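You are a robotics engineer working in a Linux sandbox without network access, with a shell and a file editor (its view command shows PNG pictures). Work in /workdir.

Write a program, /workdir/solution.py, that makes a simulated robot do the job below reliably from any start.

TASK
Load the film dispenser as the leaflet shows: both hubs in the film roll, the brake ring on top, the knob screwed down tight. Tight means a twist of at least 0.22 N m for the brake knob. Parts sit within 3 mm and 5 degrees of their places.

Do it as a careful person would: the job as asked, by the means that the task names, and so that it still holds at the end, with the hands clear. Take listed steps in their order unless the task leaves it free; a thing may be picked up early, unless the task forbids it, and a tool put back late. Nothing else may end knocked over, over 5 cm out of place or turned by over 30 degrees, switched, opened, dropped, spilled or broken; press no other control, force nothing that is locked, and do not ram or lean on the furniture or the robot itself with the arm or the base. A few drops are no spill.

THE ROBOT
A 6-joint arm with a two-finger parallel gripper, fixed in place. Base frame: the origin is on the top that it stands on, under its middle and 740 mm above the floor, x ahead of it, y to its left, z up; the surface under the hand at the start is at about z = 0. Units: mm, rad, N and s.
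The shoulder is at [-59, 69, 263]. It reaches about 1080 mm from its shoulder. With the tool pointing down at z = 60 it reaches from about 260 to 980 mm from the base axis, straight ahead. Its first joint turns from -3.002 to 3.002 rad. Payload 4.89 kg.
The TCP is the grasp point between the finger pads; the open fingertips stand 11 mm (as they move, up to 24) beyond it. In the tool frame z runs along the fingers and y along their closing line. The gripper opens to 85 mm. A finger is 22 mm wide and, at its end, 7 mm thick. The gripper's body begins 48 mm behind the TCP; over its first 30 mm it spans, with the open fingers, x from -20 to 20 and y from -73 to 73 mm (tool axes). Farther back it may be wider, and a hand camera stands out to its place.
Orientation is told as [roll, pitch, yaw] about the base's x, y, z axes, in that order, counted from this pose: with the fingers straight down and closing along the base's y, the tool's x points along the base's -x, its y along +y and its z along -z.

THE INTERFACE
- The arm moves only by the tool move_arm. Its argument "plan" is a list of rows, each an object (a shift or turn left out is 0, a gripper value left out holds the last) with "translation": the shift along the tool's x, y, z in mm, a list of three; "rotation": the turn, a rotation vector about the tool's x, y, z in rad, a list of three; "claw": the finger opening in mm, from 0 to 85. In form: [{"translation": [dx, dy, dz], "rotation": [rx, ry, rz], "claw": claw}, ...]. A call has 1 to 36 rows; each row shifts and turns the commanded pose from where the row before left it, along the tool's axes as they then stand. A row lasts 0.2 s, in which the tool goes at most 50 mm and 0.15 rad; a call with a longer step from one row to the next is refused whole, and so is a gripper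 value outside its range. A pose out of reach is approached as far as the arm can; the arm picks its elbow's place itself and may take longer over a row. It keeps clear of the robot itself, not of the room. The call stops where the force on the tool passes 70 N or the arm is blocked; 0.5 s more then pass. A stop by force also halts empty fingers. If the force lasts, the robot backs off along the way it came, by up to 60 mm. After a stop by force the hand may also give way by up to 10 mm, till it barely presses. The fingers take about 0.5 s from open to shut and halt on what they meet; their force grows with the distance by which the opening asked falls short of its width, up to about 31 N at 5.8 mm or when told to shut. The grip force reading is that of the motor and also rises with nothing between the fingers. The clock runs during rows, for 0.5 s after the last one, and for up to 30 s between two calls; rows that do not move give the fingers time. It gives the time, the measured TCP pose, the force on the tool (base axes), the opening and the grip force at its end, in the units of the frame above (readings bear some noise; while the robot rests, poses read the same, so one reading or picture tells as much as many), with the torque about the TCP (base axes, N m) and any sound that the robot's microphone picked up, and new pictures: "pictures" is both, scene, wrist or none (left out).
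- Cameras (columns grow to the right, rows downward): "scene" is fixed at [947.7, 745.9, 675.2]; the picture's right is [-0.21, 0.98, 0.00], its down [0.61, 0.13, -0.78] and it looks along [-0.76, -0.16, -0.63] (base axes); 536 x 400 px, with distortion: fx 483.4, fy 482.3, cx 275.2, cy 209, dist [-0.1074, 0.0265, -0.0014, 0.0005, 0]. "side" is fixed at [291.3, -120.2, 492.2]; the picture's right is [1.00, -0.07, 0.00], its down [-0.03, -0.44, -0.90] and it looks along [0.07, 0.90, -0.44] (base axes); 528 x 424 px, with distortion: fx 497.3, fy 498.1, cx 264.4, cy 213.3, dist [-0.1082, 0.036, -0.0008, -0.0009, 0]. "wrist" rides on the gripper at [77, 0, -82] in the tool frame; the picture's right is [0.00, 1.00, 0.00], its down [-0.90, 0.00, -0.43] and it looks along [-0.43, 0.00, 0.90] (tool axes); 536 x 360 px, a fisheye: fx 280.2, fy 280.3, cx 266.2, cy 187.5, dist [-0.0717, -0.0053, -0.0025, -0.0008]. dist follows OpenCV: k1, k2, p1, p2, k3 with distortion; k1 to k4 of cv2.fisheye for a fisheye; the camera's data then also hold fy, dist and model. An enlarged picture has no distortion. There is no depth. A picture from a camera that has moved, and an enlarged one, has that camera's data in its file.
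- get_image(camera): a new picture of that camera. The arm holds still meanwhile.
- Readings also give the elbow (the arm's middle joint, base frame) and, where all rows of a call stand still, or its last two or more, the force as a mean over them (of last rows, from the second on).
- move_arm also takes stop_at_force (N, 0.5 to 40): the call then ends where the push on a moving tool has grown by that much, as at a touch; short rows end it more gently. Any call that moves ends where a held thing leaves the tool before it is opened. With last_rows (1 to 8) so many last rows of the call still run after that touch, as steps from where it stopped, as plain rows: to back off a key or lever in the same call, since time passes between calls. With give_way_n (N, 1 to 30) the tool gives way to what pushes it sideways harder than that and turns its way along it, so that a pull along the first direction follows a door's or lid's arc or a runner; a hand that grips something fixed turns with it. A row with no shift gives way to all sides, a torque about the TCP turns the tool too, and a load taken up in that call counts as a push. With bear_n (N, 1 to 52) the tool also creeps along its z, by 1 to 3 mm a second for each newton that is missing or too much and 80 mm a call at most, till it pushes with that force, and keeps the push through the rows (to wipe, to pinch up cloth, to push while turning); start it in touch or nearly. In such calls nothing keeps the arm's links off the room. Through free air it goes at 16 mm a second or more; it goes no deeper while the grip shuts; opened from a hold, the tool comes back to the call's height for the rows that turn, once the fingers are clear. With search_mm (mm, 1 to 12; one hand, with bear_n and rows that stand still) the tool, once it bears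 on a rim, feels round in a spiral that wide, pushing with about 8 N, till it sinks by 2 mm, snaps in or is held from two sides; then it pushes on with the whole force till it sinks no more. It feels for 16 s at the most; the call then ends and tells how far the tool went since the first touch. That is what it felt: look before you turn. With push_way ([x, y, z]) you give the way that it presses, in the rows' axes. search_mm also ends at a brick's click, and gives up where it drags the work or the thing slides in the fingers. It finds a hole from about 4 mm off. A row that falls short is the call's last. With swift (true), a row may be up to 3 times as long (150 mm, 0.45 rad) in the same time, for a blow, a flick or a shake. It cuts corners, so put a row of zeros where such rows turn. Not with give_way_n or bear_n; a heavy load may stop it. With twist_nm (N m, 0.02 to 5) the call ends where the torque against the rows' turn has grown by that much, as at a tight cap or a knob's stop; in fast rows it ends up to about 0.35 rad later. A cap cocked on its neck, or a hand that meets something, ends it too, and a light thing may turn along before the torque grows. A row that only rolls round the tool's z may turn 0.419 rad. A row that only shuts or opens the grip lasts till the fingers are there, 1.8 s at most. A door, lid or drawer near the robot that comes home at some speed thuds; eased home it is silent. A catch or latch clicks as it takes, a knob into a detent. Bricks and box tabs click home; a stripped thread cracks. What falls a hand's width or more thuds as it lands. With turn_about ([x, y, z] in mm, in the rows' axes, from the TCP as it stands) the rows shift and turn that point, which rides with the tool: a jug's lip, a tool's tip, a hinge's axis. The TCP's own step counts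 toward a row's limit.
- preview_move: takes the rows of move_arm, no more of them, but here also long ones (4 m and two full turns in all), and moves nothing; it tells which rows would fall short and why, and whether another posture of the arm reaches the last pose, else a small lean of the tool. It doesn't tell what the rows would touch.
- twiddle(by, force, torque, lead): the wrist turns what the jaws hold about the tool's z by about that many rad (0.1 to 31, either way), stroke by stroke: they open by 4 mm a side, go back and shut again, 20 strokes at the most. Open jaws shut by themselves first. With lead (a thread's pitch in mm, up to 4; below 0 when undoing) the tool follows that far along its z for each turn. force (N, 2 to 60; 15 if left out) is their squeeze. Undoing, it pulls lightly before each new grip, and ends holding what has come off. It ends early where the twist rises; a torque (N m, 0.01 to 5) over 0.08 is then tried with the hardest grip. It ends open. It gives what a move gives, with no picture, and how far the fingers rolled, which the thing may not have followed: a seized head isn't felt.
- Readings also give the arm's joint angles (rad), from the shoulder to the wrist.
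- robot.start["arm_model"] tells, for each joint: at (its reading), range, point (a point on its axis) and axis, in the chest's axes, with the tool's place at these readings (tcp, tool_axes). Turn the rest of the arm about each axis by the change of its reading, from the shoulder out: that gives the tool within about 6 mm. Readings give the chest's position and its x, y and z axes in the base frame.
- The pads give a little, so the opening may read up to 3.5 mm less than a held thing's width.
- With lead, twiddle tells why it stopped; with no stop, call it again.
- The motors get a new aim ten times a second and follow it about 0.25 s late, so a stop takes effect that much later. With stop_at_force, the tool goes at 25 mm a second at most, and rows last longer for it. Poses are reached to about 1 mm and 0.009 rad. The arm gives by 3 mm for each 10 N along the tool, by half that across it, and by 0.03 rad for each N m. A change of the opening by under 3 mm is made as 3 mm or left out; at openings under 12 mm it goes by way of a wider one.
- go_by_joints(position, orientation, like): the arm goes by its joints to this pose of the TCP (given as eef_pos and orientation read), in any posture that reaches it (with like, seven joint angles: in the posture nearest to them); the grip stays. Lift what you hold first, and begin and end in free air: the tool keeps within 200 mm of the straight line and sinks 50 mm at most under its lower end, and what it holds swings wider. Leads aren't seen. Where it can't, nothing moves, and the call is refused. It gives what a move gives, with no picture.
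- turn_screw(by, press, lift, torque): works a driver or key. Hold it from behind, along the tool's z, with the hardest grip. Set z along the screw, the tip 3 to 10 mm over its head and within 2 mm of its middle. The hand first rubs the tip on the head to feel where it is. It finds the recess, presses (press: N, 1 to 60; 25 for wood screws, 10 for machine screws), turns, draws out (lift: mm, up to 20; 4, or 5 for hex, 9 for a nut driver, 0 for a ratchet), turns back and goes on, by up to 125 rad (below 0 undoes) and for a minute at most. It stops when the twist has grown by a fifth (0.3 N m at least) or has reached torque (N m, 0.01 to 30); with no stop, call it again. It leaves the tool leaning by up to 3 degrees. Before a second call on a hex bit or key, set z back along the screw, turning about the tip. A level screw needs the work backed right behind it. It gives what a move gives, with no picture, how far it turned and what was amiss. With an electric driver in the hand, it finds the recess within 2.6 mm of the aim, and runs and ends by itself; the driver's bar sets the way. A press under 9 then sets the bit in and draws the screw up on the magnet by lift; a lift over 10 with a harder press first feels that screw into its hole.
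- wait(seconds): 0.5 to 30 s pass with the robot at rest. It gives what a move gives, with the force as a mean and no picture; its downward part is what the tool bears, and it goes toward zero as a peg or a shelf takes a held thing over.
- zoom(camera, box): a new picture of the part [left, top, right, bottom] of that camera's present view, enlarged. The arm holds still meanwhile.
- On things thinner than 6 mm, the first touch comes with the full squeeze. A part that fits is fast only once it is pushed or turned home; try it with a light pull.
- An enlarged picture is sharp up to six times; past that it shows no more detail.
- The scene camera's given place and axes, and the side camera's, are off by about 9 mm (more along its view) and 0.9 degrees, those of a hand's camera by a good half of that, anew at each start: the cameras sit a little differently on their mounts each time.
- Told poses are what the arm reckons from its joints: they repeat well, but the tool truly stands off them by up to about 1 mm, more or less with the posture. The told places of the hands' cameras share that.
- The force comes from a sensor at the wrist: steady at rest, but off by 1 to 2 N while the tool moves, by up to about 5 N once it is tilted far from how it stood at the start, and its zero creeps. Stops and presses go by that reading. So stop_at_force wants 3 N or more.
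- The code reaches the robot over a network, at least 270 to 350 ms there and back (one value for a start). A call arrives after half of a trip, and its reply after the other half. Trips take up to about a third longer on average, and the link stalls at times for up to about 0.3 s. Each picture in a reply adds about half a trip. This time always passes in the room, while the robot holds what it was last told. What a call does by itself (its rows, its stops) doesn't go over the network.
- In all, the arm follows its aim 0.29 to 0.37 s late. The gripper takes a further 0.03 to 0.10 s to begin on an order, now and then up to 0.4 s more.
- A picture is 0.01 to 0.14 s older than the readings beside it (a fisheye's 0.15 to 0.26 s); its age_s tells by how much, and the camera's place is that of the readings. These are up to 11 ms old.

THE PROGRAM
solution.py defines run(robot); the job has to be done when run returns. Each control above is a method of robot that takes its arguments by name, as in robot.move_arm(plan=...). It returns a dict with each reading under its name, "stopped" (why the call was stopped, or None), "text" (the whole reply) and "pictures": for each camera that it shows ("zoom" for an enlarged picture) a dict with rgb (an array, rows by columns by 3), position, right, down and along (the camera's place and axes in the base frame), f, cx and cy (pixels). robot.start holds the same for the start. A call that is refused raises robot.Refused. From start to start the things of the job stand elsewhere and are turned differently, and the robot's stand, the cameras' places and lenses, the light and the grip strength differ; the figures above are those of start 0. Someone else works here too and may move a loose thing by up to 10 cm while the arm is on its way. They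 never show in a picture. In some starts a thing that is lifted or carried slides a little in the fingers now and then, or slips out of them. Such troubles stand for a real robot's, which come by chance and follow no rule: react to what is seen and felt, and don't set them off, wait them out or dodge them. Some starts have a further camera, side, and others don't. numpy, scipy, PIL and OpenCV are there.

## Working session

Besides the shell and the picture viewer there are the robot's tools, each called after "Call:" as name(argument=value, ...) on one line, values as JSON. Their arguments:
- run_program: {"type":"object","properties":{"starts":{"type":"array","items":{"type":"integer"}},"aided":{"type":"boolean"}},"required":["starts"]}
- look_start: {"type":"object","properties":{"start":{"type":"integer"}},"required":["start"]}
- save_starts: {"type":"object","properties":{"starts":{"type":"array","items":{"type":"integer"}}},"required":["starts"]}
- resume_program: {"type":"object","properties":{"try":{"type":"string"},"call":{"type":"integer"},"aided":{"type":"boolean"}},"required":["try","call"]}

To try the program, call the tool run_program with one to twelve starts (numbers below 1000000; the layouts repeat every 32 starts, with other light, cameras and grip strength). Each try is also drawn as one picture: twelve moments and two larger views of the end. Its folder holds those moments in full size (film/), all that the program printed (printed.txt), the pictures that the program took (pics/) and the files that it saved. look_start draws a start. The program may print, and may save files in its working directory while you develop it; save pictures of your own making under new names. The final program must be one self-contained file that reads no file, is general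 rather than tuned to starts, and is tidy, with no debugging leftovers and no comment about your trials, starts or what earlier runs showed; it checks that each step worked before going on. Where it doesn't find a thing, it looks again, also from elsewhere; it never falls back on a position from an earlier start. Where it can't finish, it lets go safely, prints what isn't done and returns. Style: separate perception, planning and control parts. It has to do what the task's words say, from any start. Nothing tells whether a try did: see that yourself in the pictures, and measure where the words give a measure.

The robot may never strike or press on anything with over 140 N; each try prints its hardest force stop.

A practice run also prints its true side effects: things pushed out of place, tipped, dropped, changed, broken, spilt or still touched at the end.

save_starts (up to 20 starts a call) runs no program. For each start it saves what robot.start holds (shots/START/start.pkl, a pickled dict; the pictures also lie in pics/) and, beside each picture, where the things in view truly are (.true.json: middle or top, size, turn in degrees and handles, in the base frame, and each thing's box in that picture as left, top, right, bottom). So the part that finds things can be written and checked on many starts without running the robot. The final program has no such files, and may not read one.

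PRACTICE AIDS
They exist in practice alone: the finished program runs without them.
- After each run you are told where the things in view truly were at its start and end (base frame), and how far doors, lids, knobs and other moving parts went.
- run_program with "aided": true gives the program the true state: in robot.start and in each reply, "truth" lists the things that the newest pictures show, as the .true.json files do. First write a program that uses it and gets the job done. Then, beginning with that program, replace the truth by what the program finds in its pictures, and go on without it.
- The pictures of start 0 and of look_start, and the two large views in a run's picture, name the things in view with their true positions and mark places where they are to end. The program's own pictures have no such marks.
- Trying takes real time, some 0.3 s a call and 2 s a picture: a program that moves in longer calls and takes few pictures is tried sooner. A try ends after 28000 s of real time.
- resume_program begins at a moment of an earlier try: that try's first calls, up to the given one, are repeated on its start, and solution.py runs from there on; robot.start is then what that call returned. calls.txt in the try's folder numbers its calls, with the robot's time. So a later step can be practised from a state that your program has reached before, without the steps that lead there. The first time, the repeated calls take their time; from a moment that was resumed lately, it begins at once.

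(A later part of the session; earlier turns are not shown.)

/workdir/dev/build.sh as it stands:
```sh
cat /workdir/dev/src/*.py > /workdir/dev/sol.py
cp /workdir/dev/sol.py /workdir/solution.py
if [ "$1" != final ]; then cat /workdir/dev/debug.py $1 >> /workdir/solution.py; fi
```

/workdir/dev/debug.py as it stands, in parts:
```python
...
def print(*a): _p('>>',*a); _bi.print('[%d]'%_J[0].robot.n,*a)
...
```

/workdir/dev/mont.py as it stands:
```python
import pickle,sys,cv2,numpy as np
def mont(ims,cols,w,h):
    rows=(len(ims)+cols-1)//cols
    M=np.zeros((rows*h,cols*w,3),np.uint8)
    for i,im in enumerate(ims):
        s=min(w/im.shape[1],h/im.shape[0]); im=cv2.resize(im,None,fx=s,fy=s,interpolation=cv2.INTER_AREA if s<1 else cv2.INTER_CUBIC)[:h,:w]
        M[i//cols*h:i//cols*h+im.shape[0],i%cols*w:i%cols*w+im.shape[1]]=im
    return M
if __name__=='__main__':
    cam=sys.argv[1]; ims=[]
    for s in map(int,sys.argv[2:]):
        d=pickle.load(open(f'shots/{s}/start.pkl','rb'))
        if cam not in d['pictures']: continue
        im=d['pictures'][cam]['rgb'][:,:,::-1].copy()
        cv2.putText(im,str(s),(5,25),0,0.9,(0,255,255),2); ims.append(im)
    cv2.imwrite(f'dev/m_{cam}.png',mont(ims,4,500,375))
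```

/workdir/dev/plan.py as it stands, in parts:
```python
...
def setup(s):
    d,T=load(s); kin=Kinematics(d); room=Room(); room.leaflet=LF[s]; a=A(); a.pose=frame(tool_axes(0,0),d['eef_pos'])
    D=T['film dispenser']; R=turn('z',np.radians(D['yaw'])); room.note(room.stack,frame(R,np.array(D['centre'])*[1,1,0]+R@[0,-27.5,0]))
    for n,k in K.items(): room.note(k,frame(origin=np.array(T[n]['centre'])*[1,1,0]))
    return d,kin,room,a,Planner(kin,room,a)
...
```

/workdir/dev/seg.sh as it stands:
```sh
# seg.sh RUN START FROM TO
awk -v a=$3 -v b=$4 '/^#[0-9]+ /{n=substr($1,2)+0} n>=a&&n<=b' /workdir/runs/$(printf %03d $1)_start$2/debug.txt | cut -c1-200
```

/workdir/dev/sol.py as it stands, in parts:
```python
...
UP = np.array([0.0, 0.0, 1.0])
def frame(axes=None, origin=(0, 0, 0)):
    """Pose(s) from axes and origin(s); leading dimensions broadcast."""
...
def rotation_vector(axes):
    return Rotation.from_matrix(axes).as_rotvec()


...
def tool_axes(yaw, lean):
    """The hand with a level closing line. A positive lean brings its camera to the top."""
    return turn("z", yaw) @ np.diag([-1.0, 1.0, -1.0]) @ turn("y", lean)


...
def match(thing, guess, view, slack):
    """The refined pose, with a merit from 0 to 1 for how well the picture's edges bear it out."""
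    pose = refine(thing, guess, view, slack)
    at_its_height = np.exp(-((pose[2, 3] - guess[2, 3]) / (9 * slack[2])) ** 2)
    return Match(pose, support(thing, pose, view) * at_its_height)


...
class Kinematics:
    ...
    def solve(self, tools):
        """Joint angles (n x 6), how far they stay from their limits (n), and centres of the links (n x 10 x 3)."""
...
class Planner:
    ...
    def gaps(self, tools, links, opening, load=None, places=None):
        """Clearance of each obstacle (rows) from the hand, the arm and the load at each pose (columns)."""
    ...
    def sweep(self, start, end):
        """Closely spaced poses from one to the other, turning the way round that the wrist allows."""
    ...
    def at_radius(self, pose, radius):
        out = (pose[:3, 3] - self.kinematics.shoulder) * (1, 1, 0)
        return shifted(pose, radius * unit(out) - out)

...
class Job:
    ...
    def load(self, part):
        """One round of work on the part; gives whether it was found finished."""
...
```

```bash
cd /workdir && bash dev/seg.sh 12 23 143 158; grep -n "^15[2-6]" runs/012_start23/calls.txt | cut -c1-400
```

```text
#144 move 1 t241 [ 8.7 536.7 272.4] F [0.6, 0.7, -0.1] Tz -0.01 w 64.4
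#145 move 11 t244 [-151.9 337. 200.7] F [0.5, -0.4, 0.5] Tz 0.0 w 64.4
#147 move 12 t251 [-119. 287.1 82.4] F [-0.4, 0.0, 0.5] Tz 0.03 w 64.4
 confirm brake knob log 41 m 0.85 [-118.8 287. 1. ] t0.0 moved [0.8 0.8 1. ] ERR [0.2 0. 0.5] tilt 0 0.2s
#149 move 1 t253 [-119. 287.1 82.4] F [0.1, 0.3, 0.7] Tz -0.01 w 64.4
#150 move 11 t256 [-118.9 286.7 29.1] F [-0.1, -0.2, 0.4] Tz -0.01 w 64.4
 confirm brake knob log 42 m 0.92 [-119. 286.8 1. ] t0.1 moved [-0.2 -0.3 0.1] ERR [ 0. -0.2 0.5] tilt 0 0.2s
#152 move 1 t258 [-118.9 286.7 29.3] F [0.1, -1.8, 4.0] Tz 0.01 w 41.6
#153 move 2 t260 [-119. 286.8 49.1] F [-0.2, -0.1, -0.4] Tz -0.02 w 41.6
THREAD brake knob
#154 move 27 t262 [-149.4 336.1 204. ] F [0.5, -0.3, -0.7] Tz -0.03 w 41.6 out of reach, approached as far as the arm can: row 5 (row 5: the arm would meet the robot's body; short by 7.
>> Setback: the arm did not get to its pose.
#155 move 3 t263 [-149.4 335.8 204.9] F [0.0, -0.2, -0.3] Tz -0.04 w 41.6 out of reach, approached as far as the arm can: row 1 (row 1: the arm would meet the robot's body; short by 6.
THREAD brake knob
#156 move 16 t264 [-149.4 335.8 204.9] F [0.2, -0.5, -0.3] Tz -0.03 w 41.6 out of reach, approached as far as the arm can: row 1 (row 1: the arm would meet the robot's body; short by 6.
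>> Setback: the arm did not get to its pose.
#157 move 3 t265 [-149.4 335.8 204.9] F [0.3, -0.6, -0.5] Tz -0.04 w 41.6 out of reach, approached as far as the arm can: row 1 (row 1: the arm would meet the robot's body; short by 7.
THREAD brake knob
#158 move 15 t267 [-149.4 335.8 204.9] F [0.2, -0.2, -0.4] Tz -0.04 w 41.6 out of reach, approached as far as the arm can: row 1 (row 1: the arm would meet the robot's body; short by 6.
>> Setback: the arm did not get to its pose.
152:152 258.4 s move_arm
153:153 259.8 s move_arm
154:154 261.8 s move_arm
155:155 263.0 s move_arm
156:156 264.2 s move_arm
```

```bash
cd /workdir && bash dev/seg.sh 12 26 38 58
```

```text
#38 move 13 t53 [340.8 687.8 350. ] F [0.4, -0.5, -0.2] Tz 0.01 w 85.1
spots wrist 9 [[364.0, 746.0, 100.0], [556.0, 722.0, 50.0], [310.0, 1148.0, 100.0]]
 examine film roll log 19 m 0.52 None true [573.0, 729.0, 50.0] tilt 0 1.0s
 examine film roll log 20 m 0.41 None true [573.0, 729.0, 50.0] tilt 0 0.9s
 examine film roll log 21 m 0.85 [573.8 729.5 -0.2] t0.1 ERR [ 0.7 0.4 -0.2] tilt 0 0.1s
PICK_UP black hub
 pick lean -0.75 roll 0.2 w 37.4 release None
#43 move 1 t59 [340.8 687.8 349.9] F [0.2, -0.4, 0.1] Tz 0.01 w 59.2
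#45 move 36 t70 [318.3 729.6 126.8] F [1.2, -0.9, -2.1] Tz 0.16 w 59.2
#46 move 8 t72 [313.6 738.2 77.3] F [1.1, -0.8, -2.6] Tz 0.14 w 59.2
 confirm black hub log 22 m 0.98 [346. 772.5 0.3] t0.0 moved [0.6 0.8 0.3] ERR [1. 0.5 0.3] tilt 0 0.1s
#48 move 1 t74 [315.1 740. 77. ] F [0.6, -1.0, -2.8] Tz 0.12 w 59.2
#49 move 11 t77 [341.2 767.7 36.4] F [1.2, -1.4, -2.5] Tz 0.2 w 59.2
 confirm black hub log 23 m 0.80 [345.7 772.1 0.9] t0.1 moved [-0.3 -0.4 0.7] ERR [0.7 0. 0.9] tilt 0 0.1s
#51 move 1 t79 [341.1 767.6 36.3] F [1.2, -1.1, -2.1] Tz 0.19 w 36.7
#52 move 3 t81 [340.9 767.3 56.2] F [0.9, -0.7, -3.6] Tz 0.12 w 36.7
THREAD black hub
#53 move 19 t85 [520.7 491.6 217.4] F [1.1, -0.5, -2.8] Tz 0.16 w 0.0 heard: thud stopped in row 18: the held thing left the tool; the commanded pose is now the measured one
>> Setback: the black hub left the fingers.
INSPECT_SPINDLE black hub
#54 move 1 t87 [520.6 491.6 217.2] F [1.1, -0.3, -2.9] Tz 0.16 w 84.7 heard: thud, thud
#55 move 5 t89 [514. 484.2 231.6] F [0.8, -0.3, -0.9] Tz 0.05 w 84.7
 confirm film dispenser log 24 m 0.88 [532.7 555.5 -0. ] t0.1 moved [-0.2 0.6 -0.1] ERR [0.4 1. 0.4] tilt 0 0.2s
 on_spindle black hub log 26 m 0.22 None true [454.0, 199.0, -718.0] tilt 119 0.5s
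LOCATE black hub
spots wrist 10 [[784.0, 1136.0, 5.0], [154.0, 410.0, 5.0]]
 examine black hub log 27 m 0.45 None true [457.0, 211.0, -718.0] tilt 119 0.7s
 examine black hub log 28 m 0.11 None true [457.0, 211.0, -718.0] tilt 119 0.6s
spots scene 11 [[-8.0, 716.0, 5.0], [796.0, 1148.0, 5.0], [694.0, 464.0, 5.0]]
```

```bash
cd /workdir && ls runs | sed 's/_start.*//' | uniq -c; for f in runs/*/debug.txt runs/00*/printed.txt runs/010*/printed.txt; do grep -H "left the tool" $f | cut -c1-110; done 2>/dev/null | sed 's/runs.//; s/ F .*//' ; grep -n "would meet" runs/012_start23/calls.txt | head -2; ls runs/012_start23
```

```text
      1 002
      1 004
      1 005
      1 006
      1 007
      3 008
      1 009
     12 010
      4 011
     12 012
010_start1/debug.txt:#51 move 22 t79 [ 75.5 -517.9 194.8]
010_start12/debug.txt:#162 move 16 t298 [ 134.2 -642.1 193. ]
010_start13/debug.txt:#142 move 32 t267 [300.7 600.5 210.7]
010_start15/debug.txt:#104 move 16 t181 [ 669.8 -293.5 227.9]
010_start2/debug.txt:#41 move 17 t68 [466.3 166.2 219.7]
010_start2/debug.txt:#184 move 14 t349 [793.7 272.8 207. ]
010_start3/debug.txt:#83 move 17 t144 [926.6 139. 280.5]
011_start14/debug.txt:#90 move 19 t178 [629.5 118. 185.7]
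011_start14/debug.txt:#168 move 19 t341 [841.6 176.2 226.1]
012_start20/debug.txt:#154 move 2 t263 [390.2 38.9 44.9]
012_start20/debug.txt:#198 move 24 t347 [ 589.3 -371.5 211.4]
012_start21/debug.txt:#41 move 26 t72 [596.2 216. 211.4]
012_start21/debug.txt:#78 move 25 t154 [620.4 272.1 218.7]
012_start21/debug.txt:#116 move 25 t237 [622.4 326. 62.8]
012_start24/debug.txt:#58 move 15 t90 [643.1 313.5 220.2]
012_start24/debug.txt:#114 move 15 t216 [773.3 187.7 219.9]
012_start24/debug.txt:#188 move 16 t350 [643.1 192.3 228. ]
012_start25/debug.txt:#183 move 36 t323 [161. 354.5 210.6]
012_start26/debug.txt:#53 move 19 t85 [520.7 491.6 217.4]
005_start15/printed.txt:go t 43.8 [ 454.7 -163.2  210.2] err [-17.58  32.24  -0.5 ] [   0.98   -0.25 -391
005_start15/printed.txt:go t 110.6 [ 682.9 -362.9  216.9] err [-0.1  0.1 -0.1] [-2. -3. -3.]
008_start4/printed.txt:    #77 move 17 t143 [330.4 600.7 280.4]
008_start6/printed.txt:    #43 move 33 t71 [ 262.8 -330.7  219.8]
008_start6/printed.txt:    #86 move 17 t158 [ 198.9 -576.9  280.2]
calls.txt
debug.txt
film
film.png
log.pkl
pics
printed.txt
solution.py
wide.pkl
```

```bash
cd /workdir && cat > dev/drops.py <<'E'
import re,glob,sys,numpy as np
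for f in sorted(glob.glob('runs/*/debug.txt'))+sorted(glob.glob('runs/008*/printed.txt')):
    if len(sys.argv)>1 and int(f[5:8]) not in map(int,sys.argv[1:]): continue
    L=[l.strip() for l in open(f)]
    for i,l in enumerate(L):
        if 'left the tool' in l:
            p=np.array(re.search(r'\[(.*?)\]',l).group(1).split(),float)
            prev=[x for x in L[:i] if x.startswith('#')][-1]; q=np.array(re.search(r'\[(.*?)\]',prev).group(1).split(),float)
            name=re.search(r'the (.*) left the fingers',' '.join(L[i+1:i+3])).group(1)
            T=[]
            for x in L[i+1:]:
                if x.startswith(('THREAD','SET_DOWN')) or 'left the tool' in x: break
                if name in x:
                    m=re.search(r'true \[(.*?)\] tilt (\d+)',x)
                    if m: T.append((np.array(m.group(1).split(','),float),m.group(2)))
                    m=re.search(r'm \S+ \[(.*?)\].*ERR.* tilt (\d+)',x)
                    if m: T.append((np.array(m.group(1).split(),float),m.group(2))); break
            e,t=T[-1] if T else (np.zeros(3),'?')
            print(f[5:-10],name,'from',q.round(),'at',p.round(),re.search(r'move (\d+)',l).group(1),re.search(r'row (\d+)',l).group(1) if 'row' in l else '','end',e.round(),'tilt',t,'dist %.0f'%np.hypot(*(e-p)[:2]))
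E
python dev/drops.py
```

```text
010_start1 black hub from [  75. -517.   57.] at [  76. -518.  195.] 22 5 end [  51. -551.   -1.] tilt 0 dist 41
010_start12 orange hub from [ 134. -642.   65.] at [ 134. -642.  193.] 16 4 end [ 131. -645.   -0.] tilt 0 dist 4
010_start13 brake knob from [213. 506.  49.] at [301. 600. 211.] 32 15 end [186. 508.   5.] tilt 38 dist 147
010_start15 orange hub from [ 692. -302.   66.] at [ 670. -294.  228.] 16 7 end [ 680. -307.   -1.] tilt 0 dist 17
010_start2 black hub from [423. 205.  56.] at [466. 166. 220.] 17 8 end [383. 159.  31.] tilt 180 dist 84
010_start2 brake ring from [794. 273.  46.] at [794. 273. 207.] 14 6 end [800. 262.   0.] tilt 0 dist 13
010_start3 film roll from [867. 366. 118.] at [927. 139. 280.] 17 13 end [1310.  619.   28.] tilt 90 dist 614
011_start14 film roll from [630. 118.  66.] at [630. 118. 186.] 19 4 end [692. 120.  29.] tilt 90 dist 62
011_start14 orange hub from [842. 176.  64.] at [842. 176. 226.] 19 6 end [906. 141.  34.] tilt 173 dist 73
012_start20 brake ring from [391.  39.  25.] at [390.  39.  45.] 2 2 end [389.  40.  -0.] tilt 0 dist 1
012_start20 brake knob from [304. 108.  51.] at [ 589. -372.  211.] 24 22 end [ 554. -318.    1.] tilt 0 dist 64
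012_start21 black hub from [596. 216.  57.] at [596. 216. 211.] 26 5 end [596. 235.  29.] tilt 119 dist 19
012_start21 black hub from [620. 272.  56.] at [620. 272. 219.] 25 6 end [614. 216.  31.] tilt 180 dist 57
012_start21 black hub from [623. 326.  56.] at [622. 326.  63.] 25 1 end [667. 379.  -0.] tilt 0 dist 69
012_start24 black hub from [639. 317.  56.] at [643. 314. 220.] 15 7 end [672. 383.  31.] tilt 180 dist 76
012_start24 black hub from [602. 291.  56.] at [773. 188. 220.] 15 13 end [738. 203.   8.] tilt 20 dist 38
012_start24 orange hub from [629. 186.  66.] at [643. 192. 228.] 16 7 end [633. 180.  -0.] tilt 0 dist 16
012_start25 brake knob from [318. 187.  48.] at [161. 354. 211.] 36 26 end [-40. 281.   6.] tilt 24 dist 214
012_start26 black hub from [341. 767.  56.] at [521. 492. 217.] 19 18 end [ 457.  211. -718.] tilt 119 dist 288
008_start4/p film roll from [492. 667. 117.] at [330. 601. 280.] 17 12 end [397. 627.  -0.] tilt 0 dist 72
008_start6/p black hub from [ 263. -331.   56.] at [ 263. -331.  220.] 33 6 end [ 281. -330.   -1.] tilt 0 dist 18
008_start6/p film roll from [ 234. -801.  118.] at [ 199. -577.  280.] 17 13 end [ 213. -649.   -0.] tilt 0 dist 73
```

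```bash
cd /workdir && cat dev/plan.py dev/pole.py dev/common.py dev/sub.py dev/vl.py; python - <<'E'
import sys; sys.path.insert(0,'dev')
from plan import *
d,kin,room,arm,pl=setup(23)
print(vars(kin))
for p in [(-149.4,336.1,204),(-119,287,49),(-151.9,337,200.7)]:
    T=frame(tool_axes(0,0),p)[None]; j,s,l=kin.solve(T); print(j.round(2),s,l.round()[0].tolist()); print(pl.gaps(T,l,42).round().ravel())
E
```

```text
import sys,pickle,time; sys.path.insert(0,'dev')
exec(''.join(open(f'dev/src/{f}').read() for f in['01_head.py','02_models.py','03_fit.py','04_eyes.py','05_plan.py']))
from common import load
np.set_printoptions(precision=2,suppress=True,linewidth=200)
K={'black hub':BLACK_HUB,'stretch film roll':ROLL,'orange hub':ORANGE_HUB,'brake ring':RING,'brake knob':KNOB}
LF=pickle.load(open('dev/leaf.pkl','rb'))
class A: missed=[]; load=None; opening=85
def setup(s):
    d,T=load(s); kin=Kinematics(d); room=Room(); room.leaflet=LF[s]; a=A(); a.pose=frame(tool_axes(0,0),d['eef_pos'])
    D=T['film dispenser']; R=turn('z',np.radians(D['yaw'])); room.note(room.stack,frame(R,np.array(D['centre'])*[1,1,0]+R@[0,-27.5,0]))
    for n,k in K.items(): room.note(k,frame(origin=np.array(T[n]['centre'])*[1,1,0]))
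    return d,kin,room,a,Planner(kin,room,a)
def go(pl,g):
    if g is None: return 'N'
    r=pl.route(g); pl.arm.pose=g
    return 'X' if r is None else str(len(r))
if __name__=='__main__':
  for s in range(32):
    d,kin,room,a,pl=setup(s); t=time.time()
    if s==0: print(kin.solve(a.pose[None])[0],d['joint angles'])
    line=f'{s} '+go(pl,pl.viewpoint(point_of(room.leaflet,(0,-60,60)),(-30,0,330),0.0))
    for aim,lean,roll in(((-25,0,220),0,0),((10,60,170),.3,-1.8),((-50,-60,240),0,1.8)):
        line+=go(pl,pl.viewpoint(point_of(room.places[room.stack],(0,25,60)),aim,lean,roll))
    for part in PARTS:
        p=pl.pick(part); line+=' | '
        if p is None or p.release_tilt is not None: line+='NOPICK'; room.count_loaded(part); continue
        a.opening=approach_opening(p.width); line+=go(pl,p.tool@frame(origin=-STANDOFF*UP))
        j,sp,l=kin.solve(p.tool[None]); g=pl.gaps(p.tool[None],l,a.opening,places=pl.others(part)).min()
        a.load=Load(part,np.linalg.inv(p.tool)@room.places.pop(part)); a.opening=p.width; a.pose=shifted(p.tool,20*UP)
        q=cheapest(*pl.threading(part,np.linalg.inv(a.load.pose)[None])); line+=go(pl,pl.hover(part,q))
        j2,sp2,l=kin.solve(q[None]); pls=pl.others(part); pls[DISPENSER]=pls.pop(room.stack); g2=pl.gaps(q[None],l,a.opening+20,places=pls).min()
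        a.load=None; room.count_loaded(part); a.opening+=20; a.pose=shifted(q,max(HOVER-pl.lowest(q),30)*UP)
        line+=go(pl,pl.viewpoint(room.spindle+(part.seat+part.middle[2])*UP,(-10,0,max(130,250-part.seat)),-0.3))
        line+=' l%+.2f s%.2f/%.2f g%2.0f/%2.0f'%(np.arcsin(p.tool[2,0]),sp[0],sp2[0],g,g2)
    print(line,'%.0fs'%(time.time()-t),flush=True)
import sys,pickle; sys.path.insert(0,'dev')
exec(''.join(open(f'dev/src/{f}').read() for f in['01_head.py','02_models.py','03_fit.py']))
from common import load
from mont import mont
c=[]
for s in range(32):
    d,T=load(s)
    for cam,p in d['pictures'].items():
        v=View(p); P=np.array([[-95,-170,z] for z in range(100,1001,100)],float); px=v.project(P); h=v.holds(px)
        if h.any(): c.append((P[h][:,2].max()+h.sum(),s,cam,v,px,h))
c.sort(key=lambda t:-t[0]); ims=[]
for _,s,cam,v,px,h in c[:12]:
    im=(255*(v.rgb/255.)**.6).astype(np.uint8)[:,:,::-1].copy()
    for q in px[h]: cv2.circle(im,tuple(q.astype(int)),3,(0,255,0),-1)
    for q in v.project(Block((-130,-215,65),(150,140,100)).corners()): cv2.circle(im,tuple(q.astype(int)),3,(0,0,255),-1)
    cv2.putText(im,f'{s} {cam} {_}',(200,25),0,.8,(0,255,255),2); ims.append(im)
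cv2.imwrite('dev/a.png',mont(ims,4,480,360))
import pickle,json,numpy as np
def load(s):
    d=pickle.load(open(f'/workdir/shots/{s}/start.pkl','rb'))
    T={}
    for c in ['scene','wrist','side']:
        try: t=json.load(open(f'/workdir/shots/{s}/pics/000_{c}.true.json'))
        except Exception: continue
        for o in t['things']: T[o['name']]=o
    return d,T
def sub(f,a,b):
    import glob; p=glob.glob(f'/workdir/dev/src/0{f}*')[0]; s=open(p).read(); assert s.count(a)==1,(f,a,s.count(a)); open(p,'w').write(s.replace(a,b))
import sys,pickle,glob; sys.path.insert(0,'dev')
from sol import *
from mont import mont
def thing_of(e): return dispenser_with(e['n']) if e['name']=='film dispenser' else [p for p in PARTS if p.name==e['name']][0]
def view_of(e):
    v=View(e['pic']); v.pose=e['vpose']; v.blockers=[(s,e['tool']) for s in hand_model(round(e['opening'])).solids]
    for n,p in e['places'].items():
        if n!=e['name']: v.blockers+=[(s,p) for s in thing_of(dict(name=n,n=e['n'])).solids]
    return v
def getlog(r):
    r,_,s=str(r).partition('.'); return pickle.load(open(glob.glob(f'runs/{int(r):03d}_start{s or "*"}')[0]+'/log.pkl','rb'))
def draw(e,label,pose=None):
    v=view_of(e); im=(255*(v.rgb/255.)**.6).astype(np.uint8)[:,:,::-1].copy()
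    _,px,nr=outline(thing_of(e),e['pose'] if pose is None else pose,v,8)
    if len(px):
        o,f=edge_offsets(v,px,nr,3)
        for q,ok in zip(px,f&(abs(o)<1.5)): cv2.circle(im,tuple(np.round(q).astype(int)),2,(0,255,0) if ok else (255,0,255),-1)
    cv2.putText(im,label,(5,22),0,.7,(0,255,255),2); return im
def save(ims):
    k=6 if len(ims)>15 else 5 if len(ims)>8 else 4 if len(ims)>3 else len(ims); w=min(500,1900//k)
    cv2.imwrite('dev/a.png',mont(ims,k,w,w))
if __name__=='__main__':
    ims=[]
    for a in sys.argv[1:]:
        r,_,ii=a.partition(':'); L=getlog(r)
        for i in (map(int,ii.split(',')) if ii else range(len(L))): e=L[i]; ims.append(draw(e,f"{r}:{i} {e.get('kind')} {e['merit']:.2f}"))
    save(ims)
{'ranges': array([[-2.97,  2.97],
       [-1.66,  1.95],
       [ 0.03,  2.86],
       [-1.15,  4.76],
       [-2.97,  2.97],
       [-3.05,  3.05]]), 'shoulder': array([ 60. ,  -0.1, 262.8]), 'upper_arm': np.float64(425.0577696114624), 'forearm': np.float64(391.9624646972906), 'offset': np.float64(133.97439), 'wrist': np.float64(100.03923000000002), 'hand': np.float64(242.05061)}
[[ 1.78 -0.09  2.32  2.23  1.57  1.78]] [1.18] [[-149.0, 336.0, 446.0], [-128.0, 238.0, 446.0], [3.0, 266.0, 446.0], [13.0, 216.0, 486.0], [24.0, 166.0, 526.0], [35.0, 115.0, 566.0], [46.0, 65.0, 606.0], [57.0, 14.0, 646.0], [68.0, -36.0, 686.0], [-63.0, -65.0, 686.0]]
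[219. 243. 298. 163.  24. 292. 357. 267. 438. 354. 369. 429. 413. 485. 539. 526. 479. 379. 360.]
[[1.72 0.28 2.62 2.9  1.57 1.72]] [0.72] [[-119.0, 287.0, 291.0], [-104.0, 188.0, 291.0], [28.0, 208.0, 291.0], [31.0, 193.0, 354.0], [33.0, 177.0, 418.0], [35.0, 162.0, 481.0], [38.0, 146.0, 545.0], [40.0, 131.0, 608.0], [43.0, 115.0, 672.0], [-90.0, 95.0, 672.0]]
[ 64. 186.  85.  80. 180. 270. 285. 323. 329. 289. 308. 306. 296. 424. 458. 446. 387.  23.   2.]
[[ 1.79 -0.08  2.32  2.24  1.57  1.79]] [1.18] [[-152.0, 337.0, 443.0], [-130.0, 239.0, 443.0], [1.0, 268.0, 443.0], [12.0, 218.0, 483.0], [23.0, 168.0, 524.0], [34.0, 119.0, 565.0], [45.0, 69.0, 605.0], [56.0, 19.0, 646.0], [67.0, -31.0, 687.0], [-64.0, -60.0, 687.0]]
[215. 245. 295. 163.  28. 289. 353. 264. 435. 352. 366. 426. 410. 482. 537. 525. 476. 375. 357.]
```

View /workdir/runs/012_start23/film.png

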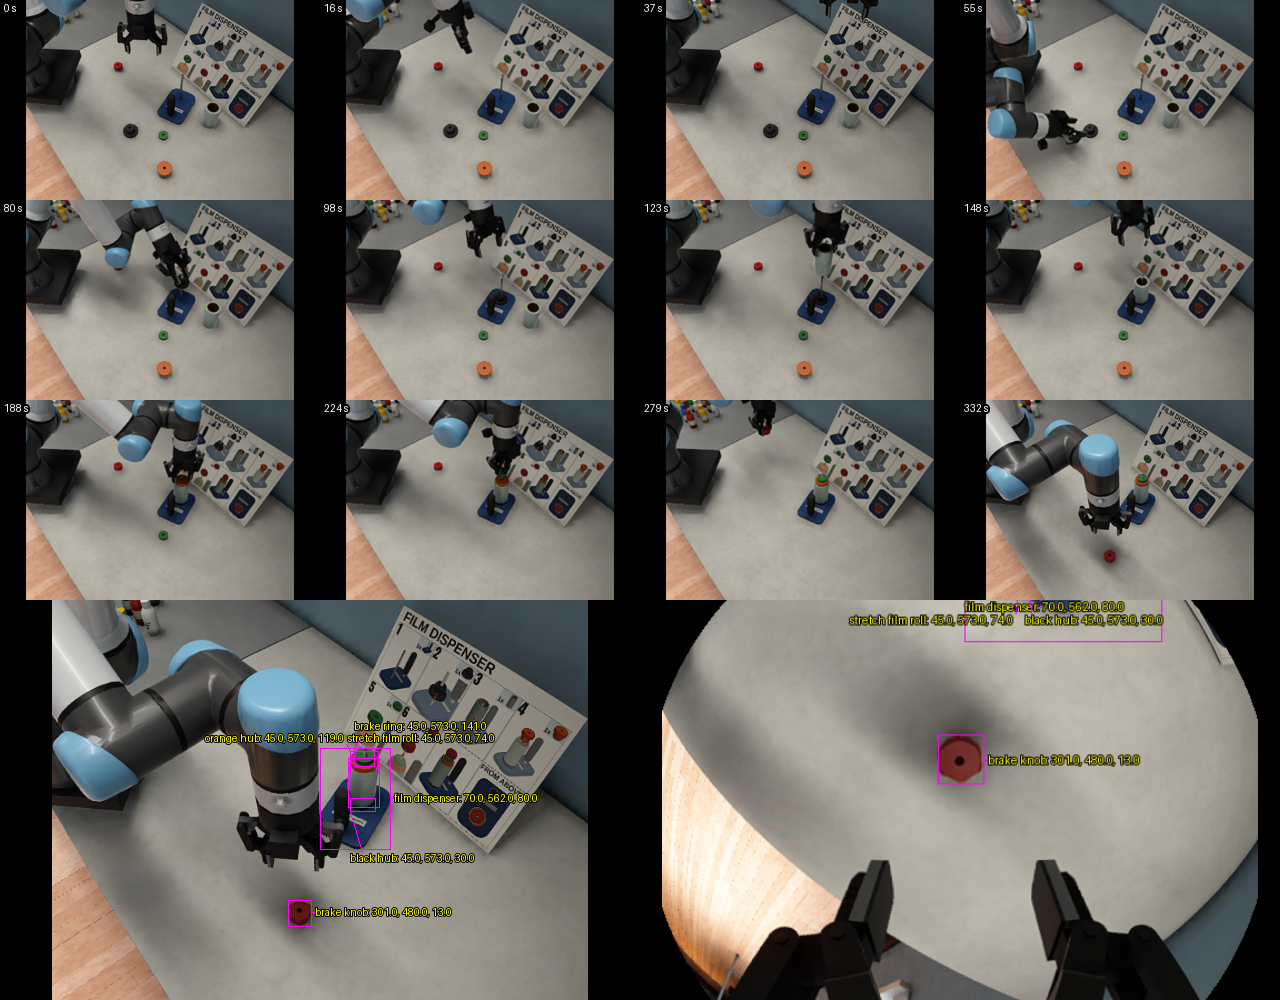

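```bash
cd /workdir && cat > dev/x_prev.py <<'E'

def _main(job):
    r=job.robot._r; kin=job.planner.kinematics; rng=np.random.default_rng(0); out=[]; shown=set()
    while len(out)<500:
        a=rng.uniform(-2.6,2.6); rad=rng.uniform(230,620)
        T=frame(tool_axes(rng.uniform(0,7),rng.uniform(-.9,.9)),(60+rad*np.cos(a),rad*np.sin(a),rng.uniform(30,420)))
        j,s,l=kin.solve(T[None])
        if s[0]<.06: continue
        g=job.planner.gaps(T[None],l,85)[:,0]
        if not -25<g[1:].min()<70 or g[0]<3: continue
        mid=job.planner.at_radius(frame(T[:3,:3],T[:3,3]*(1,1,0)+300*UP),650)
        poses=np.concatenate([job.arm.pose[None],job.planner.sweep(job.arm.pose,mid)[::-8][::-1],[T]])
        rows=[{"translation": step[:3, 3].tolist(), "rotation": rotation_vector(step[:3, :3]).tolist()} for step in np.linalg.inv(poses[:-1]) @ poses[1:]]
        rep=r.preview_move(plan=rows)
        k=rep['text'][:12]
        if k not in shown and len(shown)<5: shown.add(k); print({k:v for k,v in rep.items() if k not in('pictures','truth')})
        out.append((T,j[0],l[0],g,len(rows),rep['text']))
    _pk.dump(out,open('prev.pkl','wb'))
E
bash dev/build.sh dev/x_prev.py
```

```text
(no output)
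```

Call:
run_program(starts=[23], aided=true)

```text
start 23: the program ran to its end; ended at 174 s after 500 calls; force stops 0; side effects: none; picture: runs/013_start23/film.png
truly, at the start (base frame, mm): film dispenser middle [70.0, 562.0, 80.0], turned -114.0 degrees; black hub middle [201.0, 396.0, 16.0], turned 177.0 degrees; stretch film roll middle [136.0, 688.0, 50.0], turned 69.0 degrees; orange hub middle [346.0, 534.0, 17.0], turned 131.0 degrees; brake ring middle [209.0, 519.0, 5.0], turned -144.0 degrees; brake knob middle [-119.0, 287.0, 13.0], turned -83.0 degrees; leaflet middle [-69.0, 742.0, 133.0], turned 45.0 degrees
truly, at the end (base frame, mm): film dispenser middle [70.0, 562.0, 80.0], turned -114.0 degrees; black hub middle [201.0, 396.0, 16.0], turned 177.0 degrees; stretch film roll middle [136.0, 688.0, 50.0], turned 69.0 degrees; orange hub middle [346.0, 534.0, 17.0], turned 131.0 degrees; brake ring middle [209.0, 519.0, 5.0], turned -144.0 degrees; brake knob middle [-119.0, 287.0, 13.0], turned -83.0 degrees; leaflet middle [-69.0, 742.0, 133.0], turned 45.0 degrees
[0] {'stopped': None, 'text': 'every row is in reach', 'every row is in reach': ''}
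[0] {'stopped': None, 'text': "would fall short: row 2, 3, 4, 5, 6, 7, 8, 9, 10, 11, 12, 13 (row 2: the arm would meet the robot's body; short by 68.0 mm and 0.157 rad; another posture of the arm reaches the last pose)", 'would fall short': "row 2, 3, 4, 5, 6, 7, 8, 9, 10, 11, 12, 13 (row 2: the arm would meet the robot's body; short by 68.0 mm and 0.157 rad; another posture of the arm reaches the last pose)"}
[0] END t 0
```

```bash
cd /workdir && python - <<'E'
import pickle,re,collections,numpy as np
np.set_printoptions(precision=2,suppress=True,linewidth=200)
O=pickle.load(open('runs/013_start23/prev.pkl','rb'))
C=collections.defaultdict(list)
for T,j,l,g,n,t in O:
    if t.startswith('every'): r='ok'
    else:
        m=re.search(r'\(row (\d+): ([^;]*)',t)
        if int(m.group(1))!=n: continue
        r=m.group(2)
    k=g[1:].argmin()+1
    C[k,r].append(round(g[k]))
    if k==4 and (r!='ok' and g[k]>10 or r=='ok' and g[k]<35): print(r,g.round(),l[-1].round(),l[-2].round(),j[:3])
for k,v in sorted(C.items()): print(k,len(v),sorted(v)[:10],sorted(v)[-14:])
E
```

```text
the arm would meet the robot's body [377. 129. 439. 140.  13.] [ -43. -260.  610.] [  90. -244.  610.] [ 1.69 -0.62  2.21]
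the arm would meet the robot's body [437. 346. 520. 281.  23.] [-56. -67. 688.] [ 63.  -5. 688.] [ 2.05 -0.01  1.67]
the arm would meet the robot's body [436. 291. 498. 264.  22.] [-117.  -58.  668.] [   4. -116.  668.] [ 1.12 -0.31  1.94]
the arm would meet the robot's body [349. 309. 435. 263.  16.] [-49. -78. 688.] [ 64.  -6. 688.] [ 2.14 -0.02  1.89]
the arm would meet the robot's body [361. 202. 455. 245.  24.] [-118.  -25.  671.] [  -6. -100.  671.] [ 0.98 -0.28  2.04]
ok [296.  83. 347. 141.  28.] [-102.  -58.  674.] [  24. -103.  674.] [ 1.23 -0.26  2.23]
the arm would meet the robot's body [382.  84. 382. 110.  30.] [-297.  -15.  529.] [-242. -137.  529.] [ 0.43 -0.89  2.3 ]
ok [247. 141. 314.  90.  24.] [-110.  -63.  670.] [  15. -113.  670.] [ 1.19 -0.29  2.4 ]
ok [354. 316. 441. 262.  32.] [-63. -56. 688.] [ 65. -15. 688.] [ 1.88 -0.04  1.9 ]
ok [180. 138. 103.  69.  34.] [-92. -51. 678.] [ 37. -86. 678.] [ 1.31 -0.21  2.57]
the arm would meet the robot's body [208. 237. 264. 148.  22.] [-56. -69. 688.] [ 67. -15. 688.] [ 1.98 -0.04  2.36]
ok [319. 290. 331. 177.  22.] [-70. -64. 684.] [ 64. -56. 684.] [ 1.63 -0.13  2.27]
ok [244. 168. 217.  32.  27.] [-93. -58. 677.] [ 36. -91. 677.] [ 1.32 -0.22  2.67]
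the arm would meet the robot's body [401. 147. 455. 135.  41.] [  -2. -264.  616.] [ 127. -226.  616.] [ 1.86 -0.59  2.13]
ok [356. 190. 423. 217.  -4.] [-152.   23.  654.] [-79. -90. 654.] [ 0.57 -0.4   2.17]
ok [384. 204. 368. 132.  31.] [-246.   32.  585.] [-201.  -94.  585.] [ 0.35 -0.71  2.42]
the arm would meet the robot's body [431. 184. 428. 219.  12.] [ -82. -271.  587.] [  52. -275.  587.] [ 1.54 -0.7   2.19]
ok [236. 158. 337. 164.  32.] [-91. -53. 679.] [ 39. -86. 679.] [ 1.33 -0.21  2.32]
the arm would meet the robot's body [351.  93. 361. 101.  51.] [-316.   12.  502.] [-272. -115.  502.] [ 0.33 -0.97  2.46]
ok [265. 148. 350. 159.  18.] [-125.   35.  667.] [-49. -75. 667.] [ 0.6  -0.32  2.33]
the arm would meet the robot's body [393. 299. 352. 201.  18.] [-61. -71. 686.] [ 70. -40. 686.] [ 1.8  -0.1   2.18]
the arm would meet the robot's body [340.  93. 411. 120.  22.] [-118.  -50.  669.] [   1. -112.  669.] [ 1.08 -0.3   2.07]
ok [388. 204. 424. 206.  32.] [-176.   66.  635.] [-136.  -62.  635.] [ 0.31 -0.5   2.21]
ok [410. 195. 488. 255.  19.] [-139.   55.  658.] [-83. -67. 658.] [ 0.44 -0.38  2.  ]
ok [176.  92.  92.  24.  13.] [-126.    2.  668.] [-31. -92. 668.] [ 0.79 -0.31  2.68]
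the arm would meet the robot's body [340. 220. 379. 186.  16.] [   9. -200.  658.] [ 129. -141.  658.] [ 2.03 -0.38  2.26]
the arm would meet the robot's body [249. 146. 277.  82.  22.] [-116.  -65.  667.] [   6. -120.  667.] [ 1.15 -0.31  2.53]
the arm would meet the robot's body [291. 208. 222.  95.  19.] [-57. -71. 687.] [ 69. -26. 687.] [ 1.92 -0.06  2.52]
ok [296. 173. 399. 215.  24.] [-80. -62. 681.] [ 54. -74. 681.] [ 1.48 -0.17  2.13]
ok [390. 209. 448. 234.  -2.] [-154.   28.  653.] [-85. -87. 653.] [ 0.54 -0.41  2.11]
the arm would meet the robot's body [255.  77. 130.  68.  11.] [-131. -261.  569.] [  -0. -288.  569.] [ 1.36 -0.76  2.6 ]
ok [351. 144. 429. 158.  22.] [-133.   58.  660.] [-77. -63. 660.] [ 0.43 -0.36  2.11]
ok [311. 157. 313.  77.  12.] [-239.    7.  593.] [-182. -114.  593.] [ 0.44 -0.68  2.56]
ok [351. 244. 402. 211.  25.] [-117.  -17.  671.] [ -9. -95. 671.] [ 0.95 -0.28  2.17]
the arm would meet the robot's body [440. 294. 501. 264.  19.] [-118.  -58.  667.] [   2. -118.  667.] [ 1.11 -0.31  1.93]
ok [251. 177. 287.  90.  15.] [-129.   36.  665.] [-55. -76. 665.] [ 0.58 -0.33  2.51]
ok [408. 167. 467. 278.  31.] [-67. -57. 686.] [ 66. -35. 686.] [ 1.73 -0.08  1.78]
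the arm would meet the robot's body [314. 309. 387. 237.  26.] [-58. -64. 688.] [ 65. -11. 688.] [ 1.98 -0.03  2.02]
(np.int64(1), 'ok') 9 [16, 39, 41, 42, 46, 54, 59, 61, 61] [16, 39, 41, 42, 46, 54, 59, 61, 61]
(np.int64(1), "the arm would meet the robot's body") 4 [-16, 14, 51, 69] [-16, 14, 51, 69]
(np.int64(2), 'ok') 6 [22, 32, 35, 56, 57, 65] [22, 32, 35, 56, 57, 65]
(np.int64(3), 'ok') 36 [-1, 2, 3, 7, 9, 15, 16, 16, 20, 21] [47, 48, 51, 53, 57, 58, 61, 64, 65, 66, 66, 69, 69, 70]
(np.int64(3), "the arm would meet the robot's body") 11 [-18, -16, -3, -3, -3, -1, 1, 2, 4, 7] [-18, -16, -3, -3, -3, -1, 1, 2, 4, 7, 8]
(np.int64(4), 'ok') 70 [-4, -2, 12, 13, 15, 18, 19, 22, 22, 24] [61, 61, 61, 62, 62, 64, 65, 66, 66, 66, 67, 67, 68, 68]
(np.int64(4), "the arm would meet the robot's body") 68 [-25, -24, -24, -24, -24, -23, -22, -22, -22, -21] [16, 18, 19, 19, 22, 22, 22, 22, 23, 24, 26, 30, 41, 51]
```

```bash
cd /workdir && python - <<'E'
import re,glob,collections,numpy as np
np.set_printoptions(precision=2,suppress=True,linewidth=200)
D=collections.defaultdict(list)
for f in glob.glob('runs/*/debug.txt'):
    seen=set()
    for l in open(f):
        m=re.match(r' (on_spindle|confirm|in_hand) (.*) log \d+ m (\S+) \[(.*?)\].*ERR \[(.*?)\]',l)
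        if m:
            if 'start16' in f and (m.group(1),m.group(2)) in seen: continue
            seen.add((m.group(1),m.group(2)))
            e=np.array(m.group(5).split(),float); D[m.group(1),m.group(2)].append((np.hypot(*e[:2]),e[2],float(m.group(3))))
        m=re.search(r'let_go foot (\S+)',l)
        if m and abs(float(m.group(1)))<8: D['letgo',''].append((0,float(m.group(1)),0))
for k,v in sorted(D.items()):
    v=np.array(v); print(k,len(v),'xy',np.percentile(v[:,0],[50,95,100]),'z',np.percentile(v[:,1],[0,5,50,95,100]),'m',np.percentile(v[:,2],[0,5,50]))
E
grep -c "met the tip" runs/*/printed.txt | grep -v ":0"
```

```text
('confirm', 'black hub') 81 xy [0.6  1.27 1.8 ] z [-1.1 -0.5  0.3  0.9  1. ] m [0.74 0.79 0.93]
('confirm', 'brake knob') 83 xy [0.73 6.39 6.6 ] z [-1.   -0.59  0.4   0.9   1.8 ] m [0.61 0.63 0.88]
('confirm', 'brake ring') 59 xy [0.58 1.21 1.64] z [0.2  0.4  0.8  1.33 2.  ] m [0.9  0.92 0.95]
('confirm', 'film dispenser') 404 xy [ 1.02  6.88 10.41] z [-10.9   -3.82   0.4    7.47  16.8 ] m [0.61 0.79 0.91]
('confirm', 'film roll') 84 xy [0.67 1.1  2.77] z [-1.3  -0.08  0.7   1.28  1.4 ] m [0.68 0.71 0.91]
('confirm', 'orange hub') 80 xy [0.64 1.41 8.07] z [-2.5  -0.41  0.5   1.1   1.5 ] m [0.8  0.89 0.96]
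('in_hand', 'black hub') 30 xy [0.57 1.4  1.84] z [-0.3  -0.01  0.5   1.05  1.3 ] m [0.74 0.75 0.82]
('in_hand', 'brake knob') 23 xy [0.73 1.27 1.39] z [-0.4  -0.23  1.    1.3   1.4 ] m [0.74 0.8  0.88]
('in_hand', 'brake ring') 25 xy [0.71 1.06 1.2 ] z [0.2  0.2  0.8  1.48 1.7 ] m [0.73 0.79 0.86]
('in_hand', 'film roll') 26 xy [0.55 1.22 1.36] z [-0.4  -0.02  0.85  1.38  1.6 ] m [0.66 0.69 0.89]
('in_hand', 'orange hub') 25 xy [0.58 1.11 1.14] z [-0.5   0.12  0.7   1.2   1.6 ] m [0.85 0.85 0.9 ]
('letgo', '') 124 xy [0. 0. 0.] z [-7.8  -0.07  0.8   1.78  5.3 ] m [0. 0. 0.]
('on_spindle', 'black hub') 27 xy [0.71 1.68 1.91] z [-0.8  -0.57  0.1   0.5   0.6 ] m [0.87 0.88 0.94]
('on_spindle', 'brake knob') 23 xy [0.8  1.22 1.3 ] z [0.7  1.1  1.5  2.27 2.3 ] m [0.86 0.88 0.92]
('on_spindle', 'brake ring') 25 xy [0.5  1.21 1.66] z [-0.1   0.14  0.7   1.    1.  ] m [0.96 0.96 0.99]
('on_spindle', 'film roll') 26 xy [0.91 1.42 1.89] z [0.3  0.33 0.8  1.3  1.4 ] m [0.79 0.79 0.9 ]
('on_spindle', 'orange hub') 25 xy [0.58 1.19 1.28] z [0.   0.1  0.6  1.08 1.1 ] m [0.84 0.85 0.96]
runs/010_start1/printed.txt:3
```

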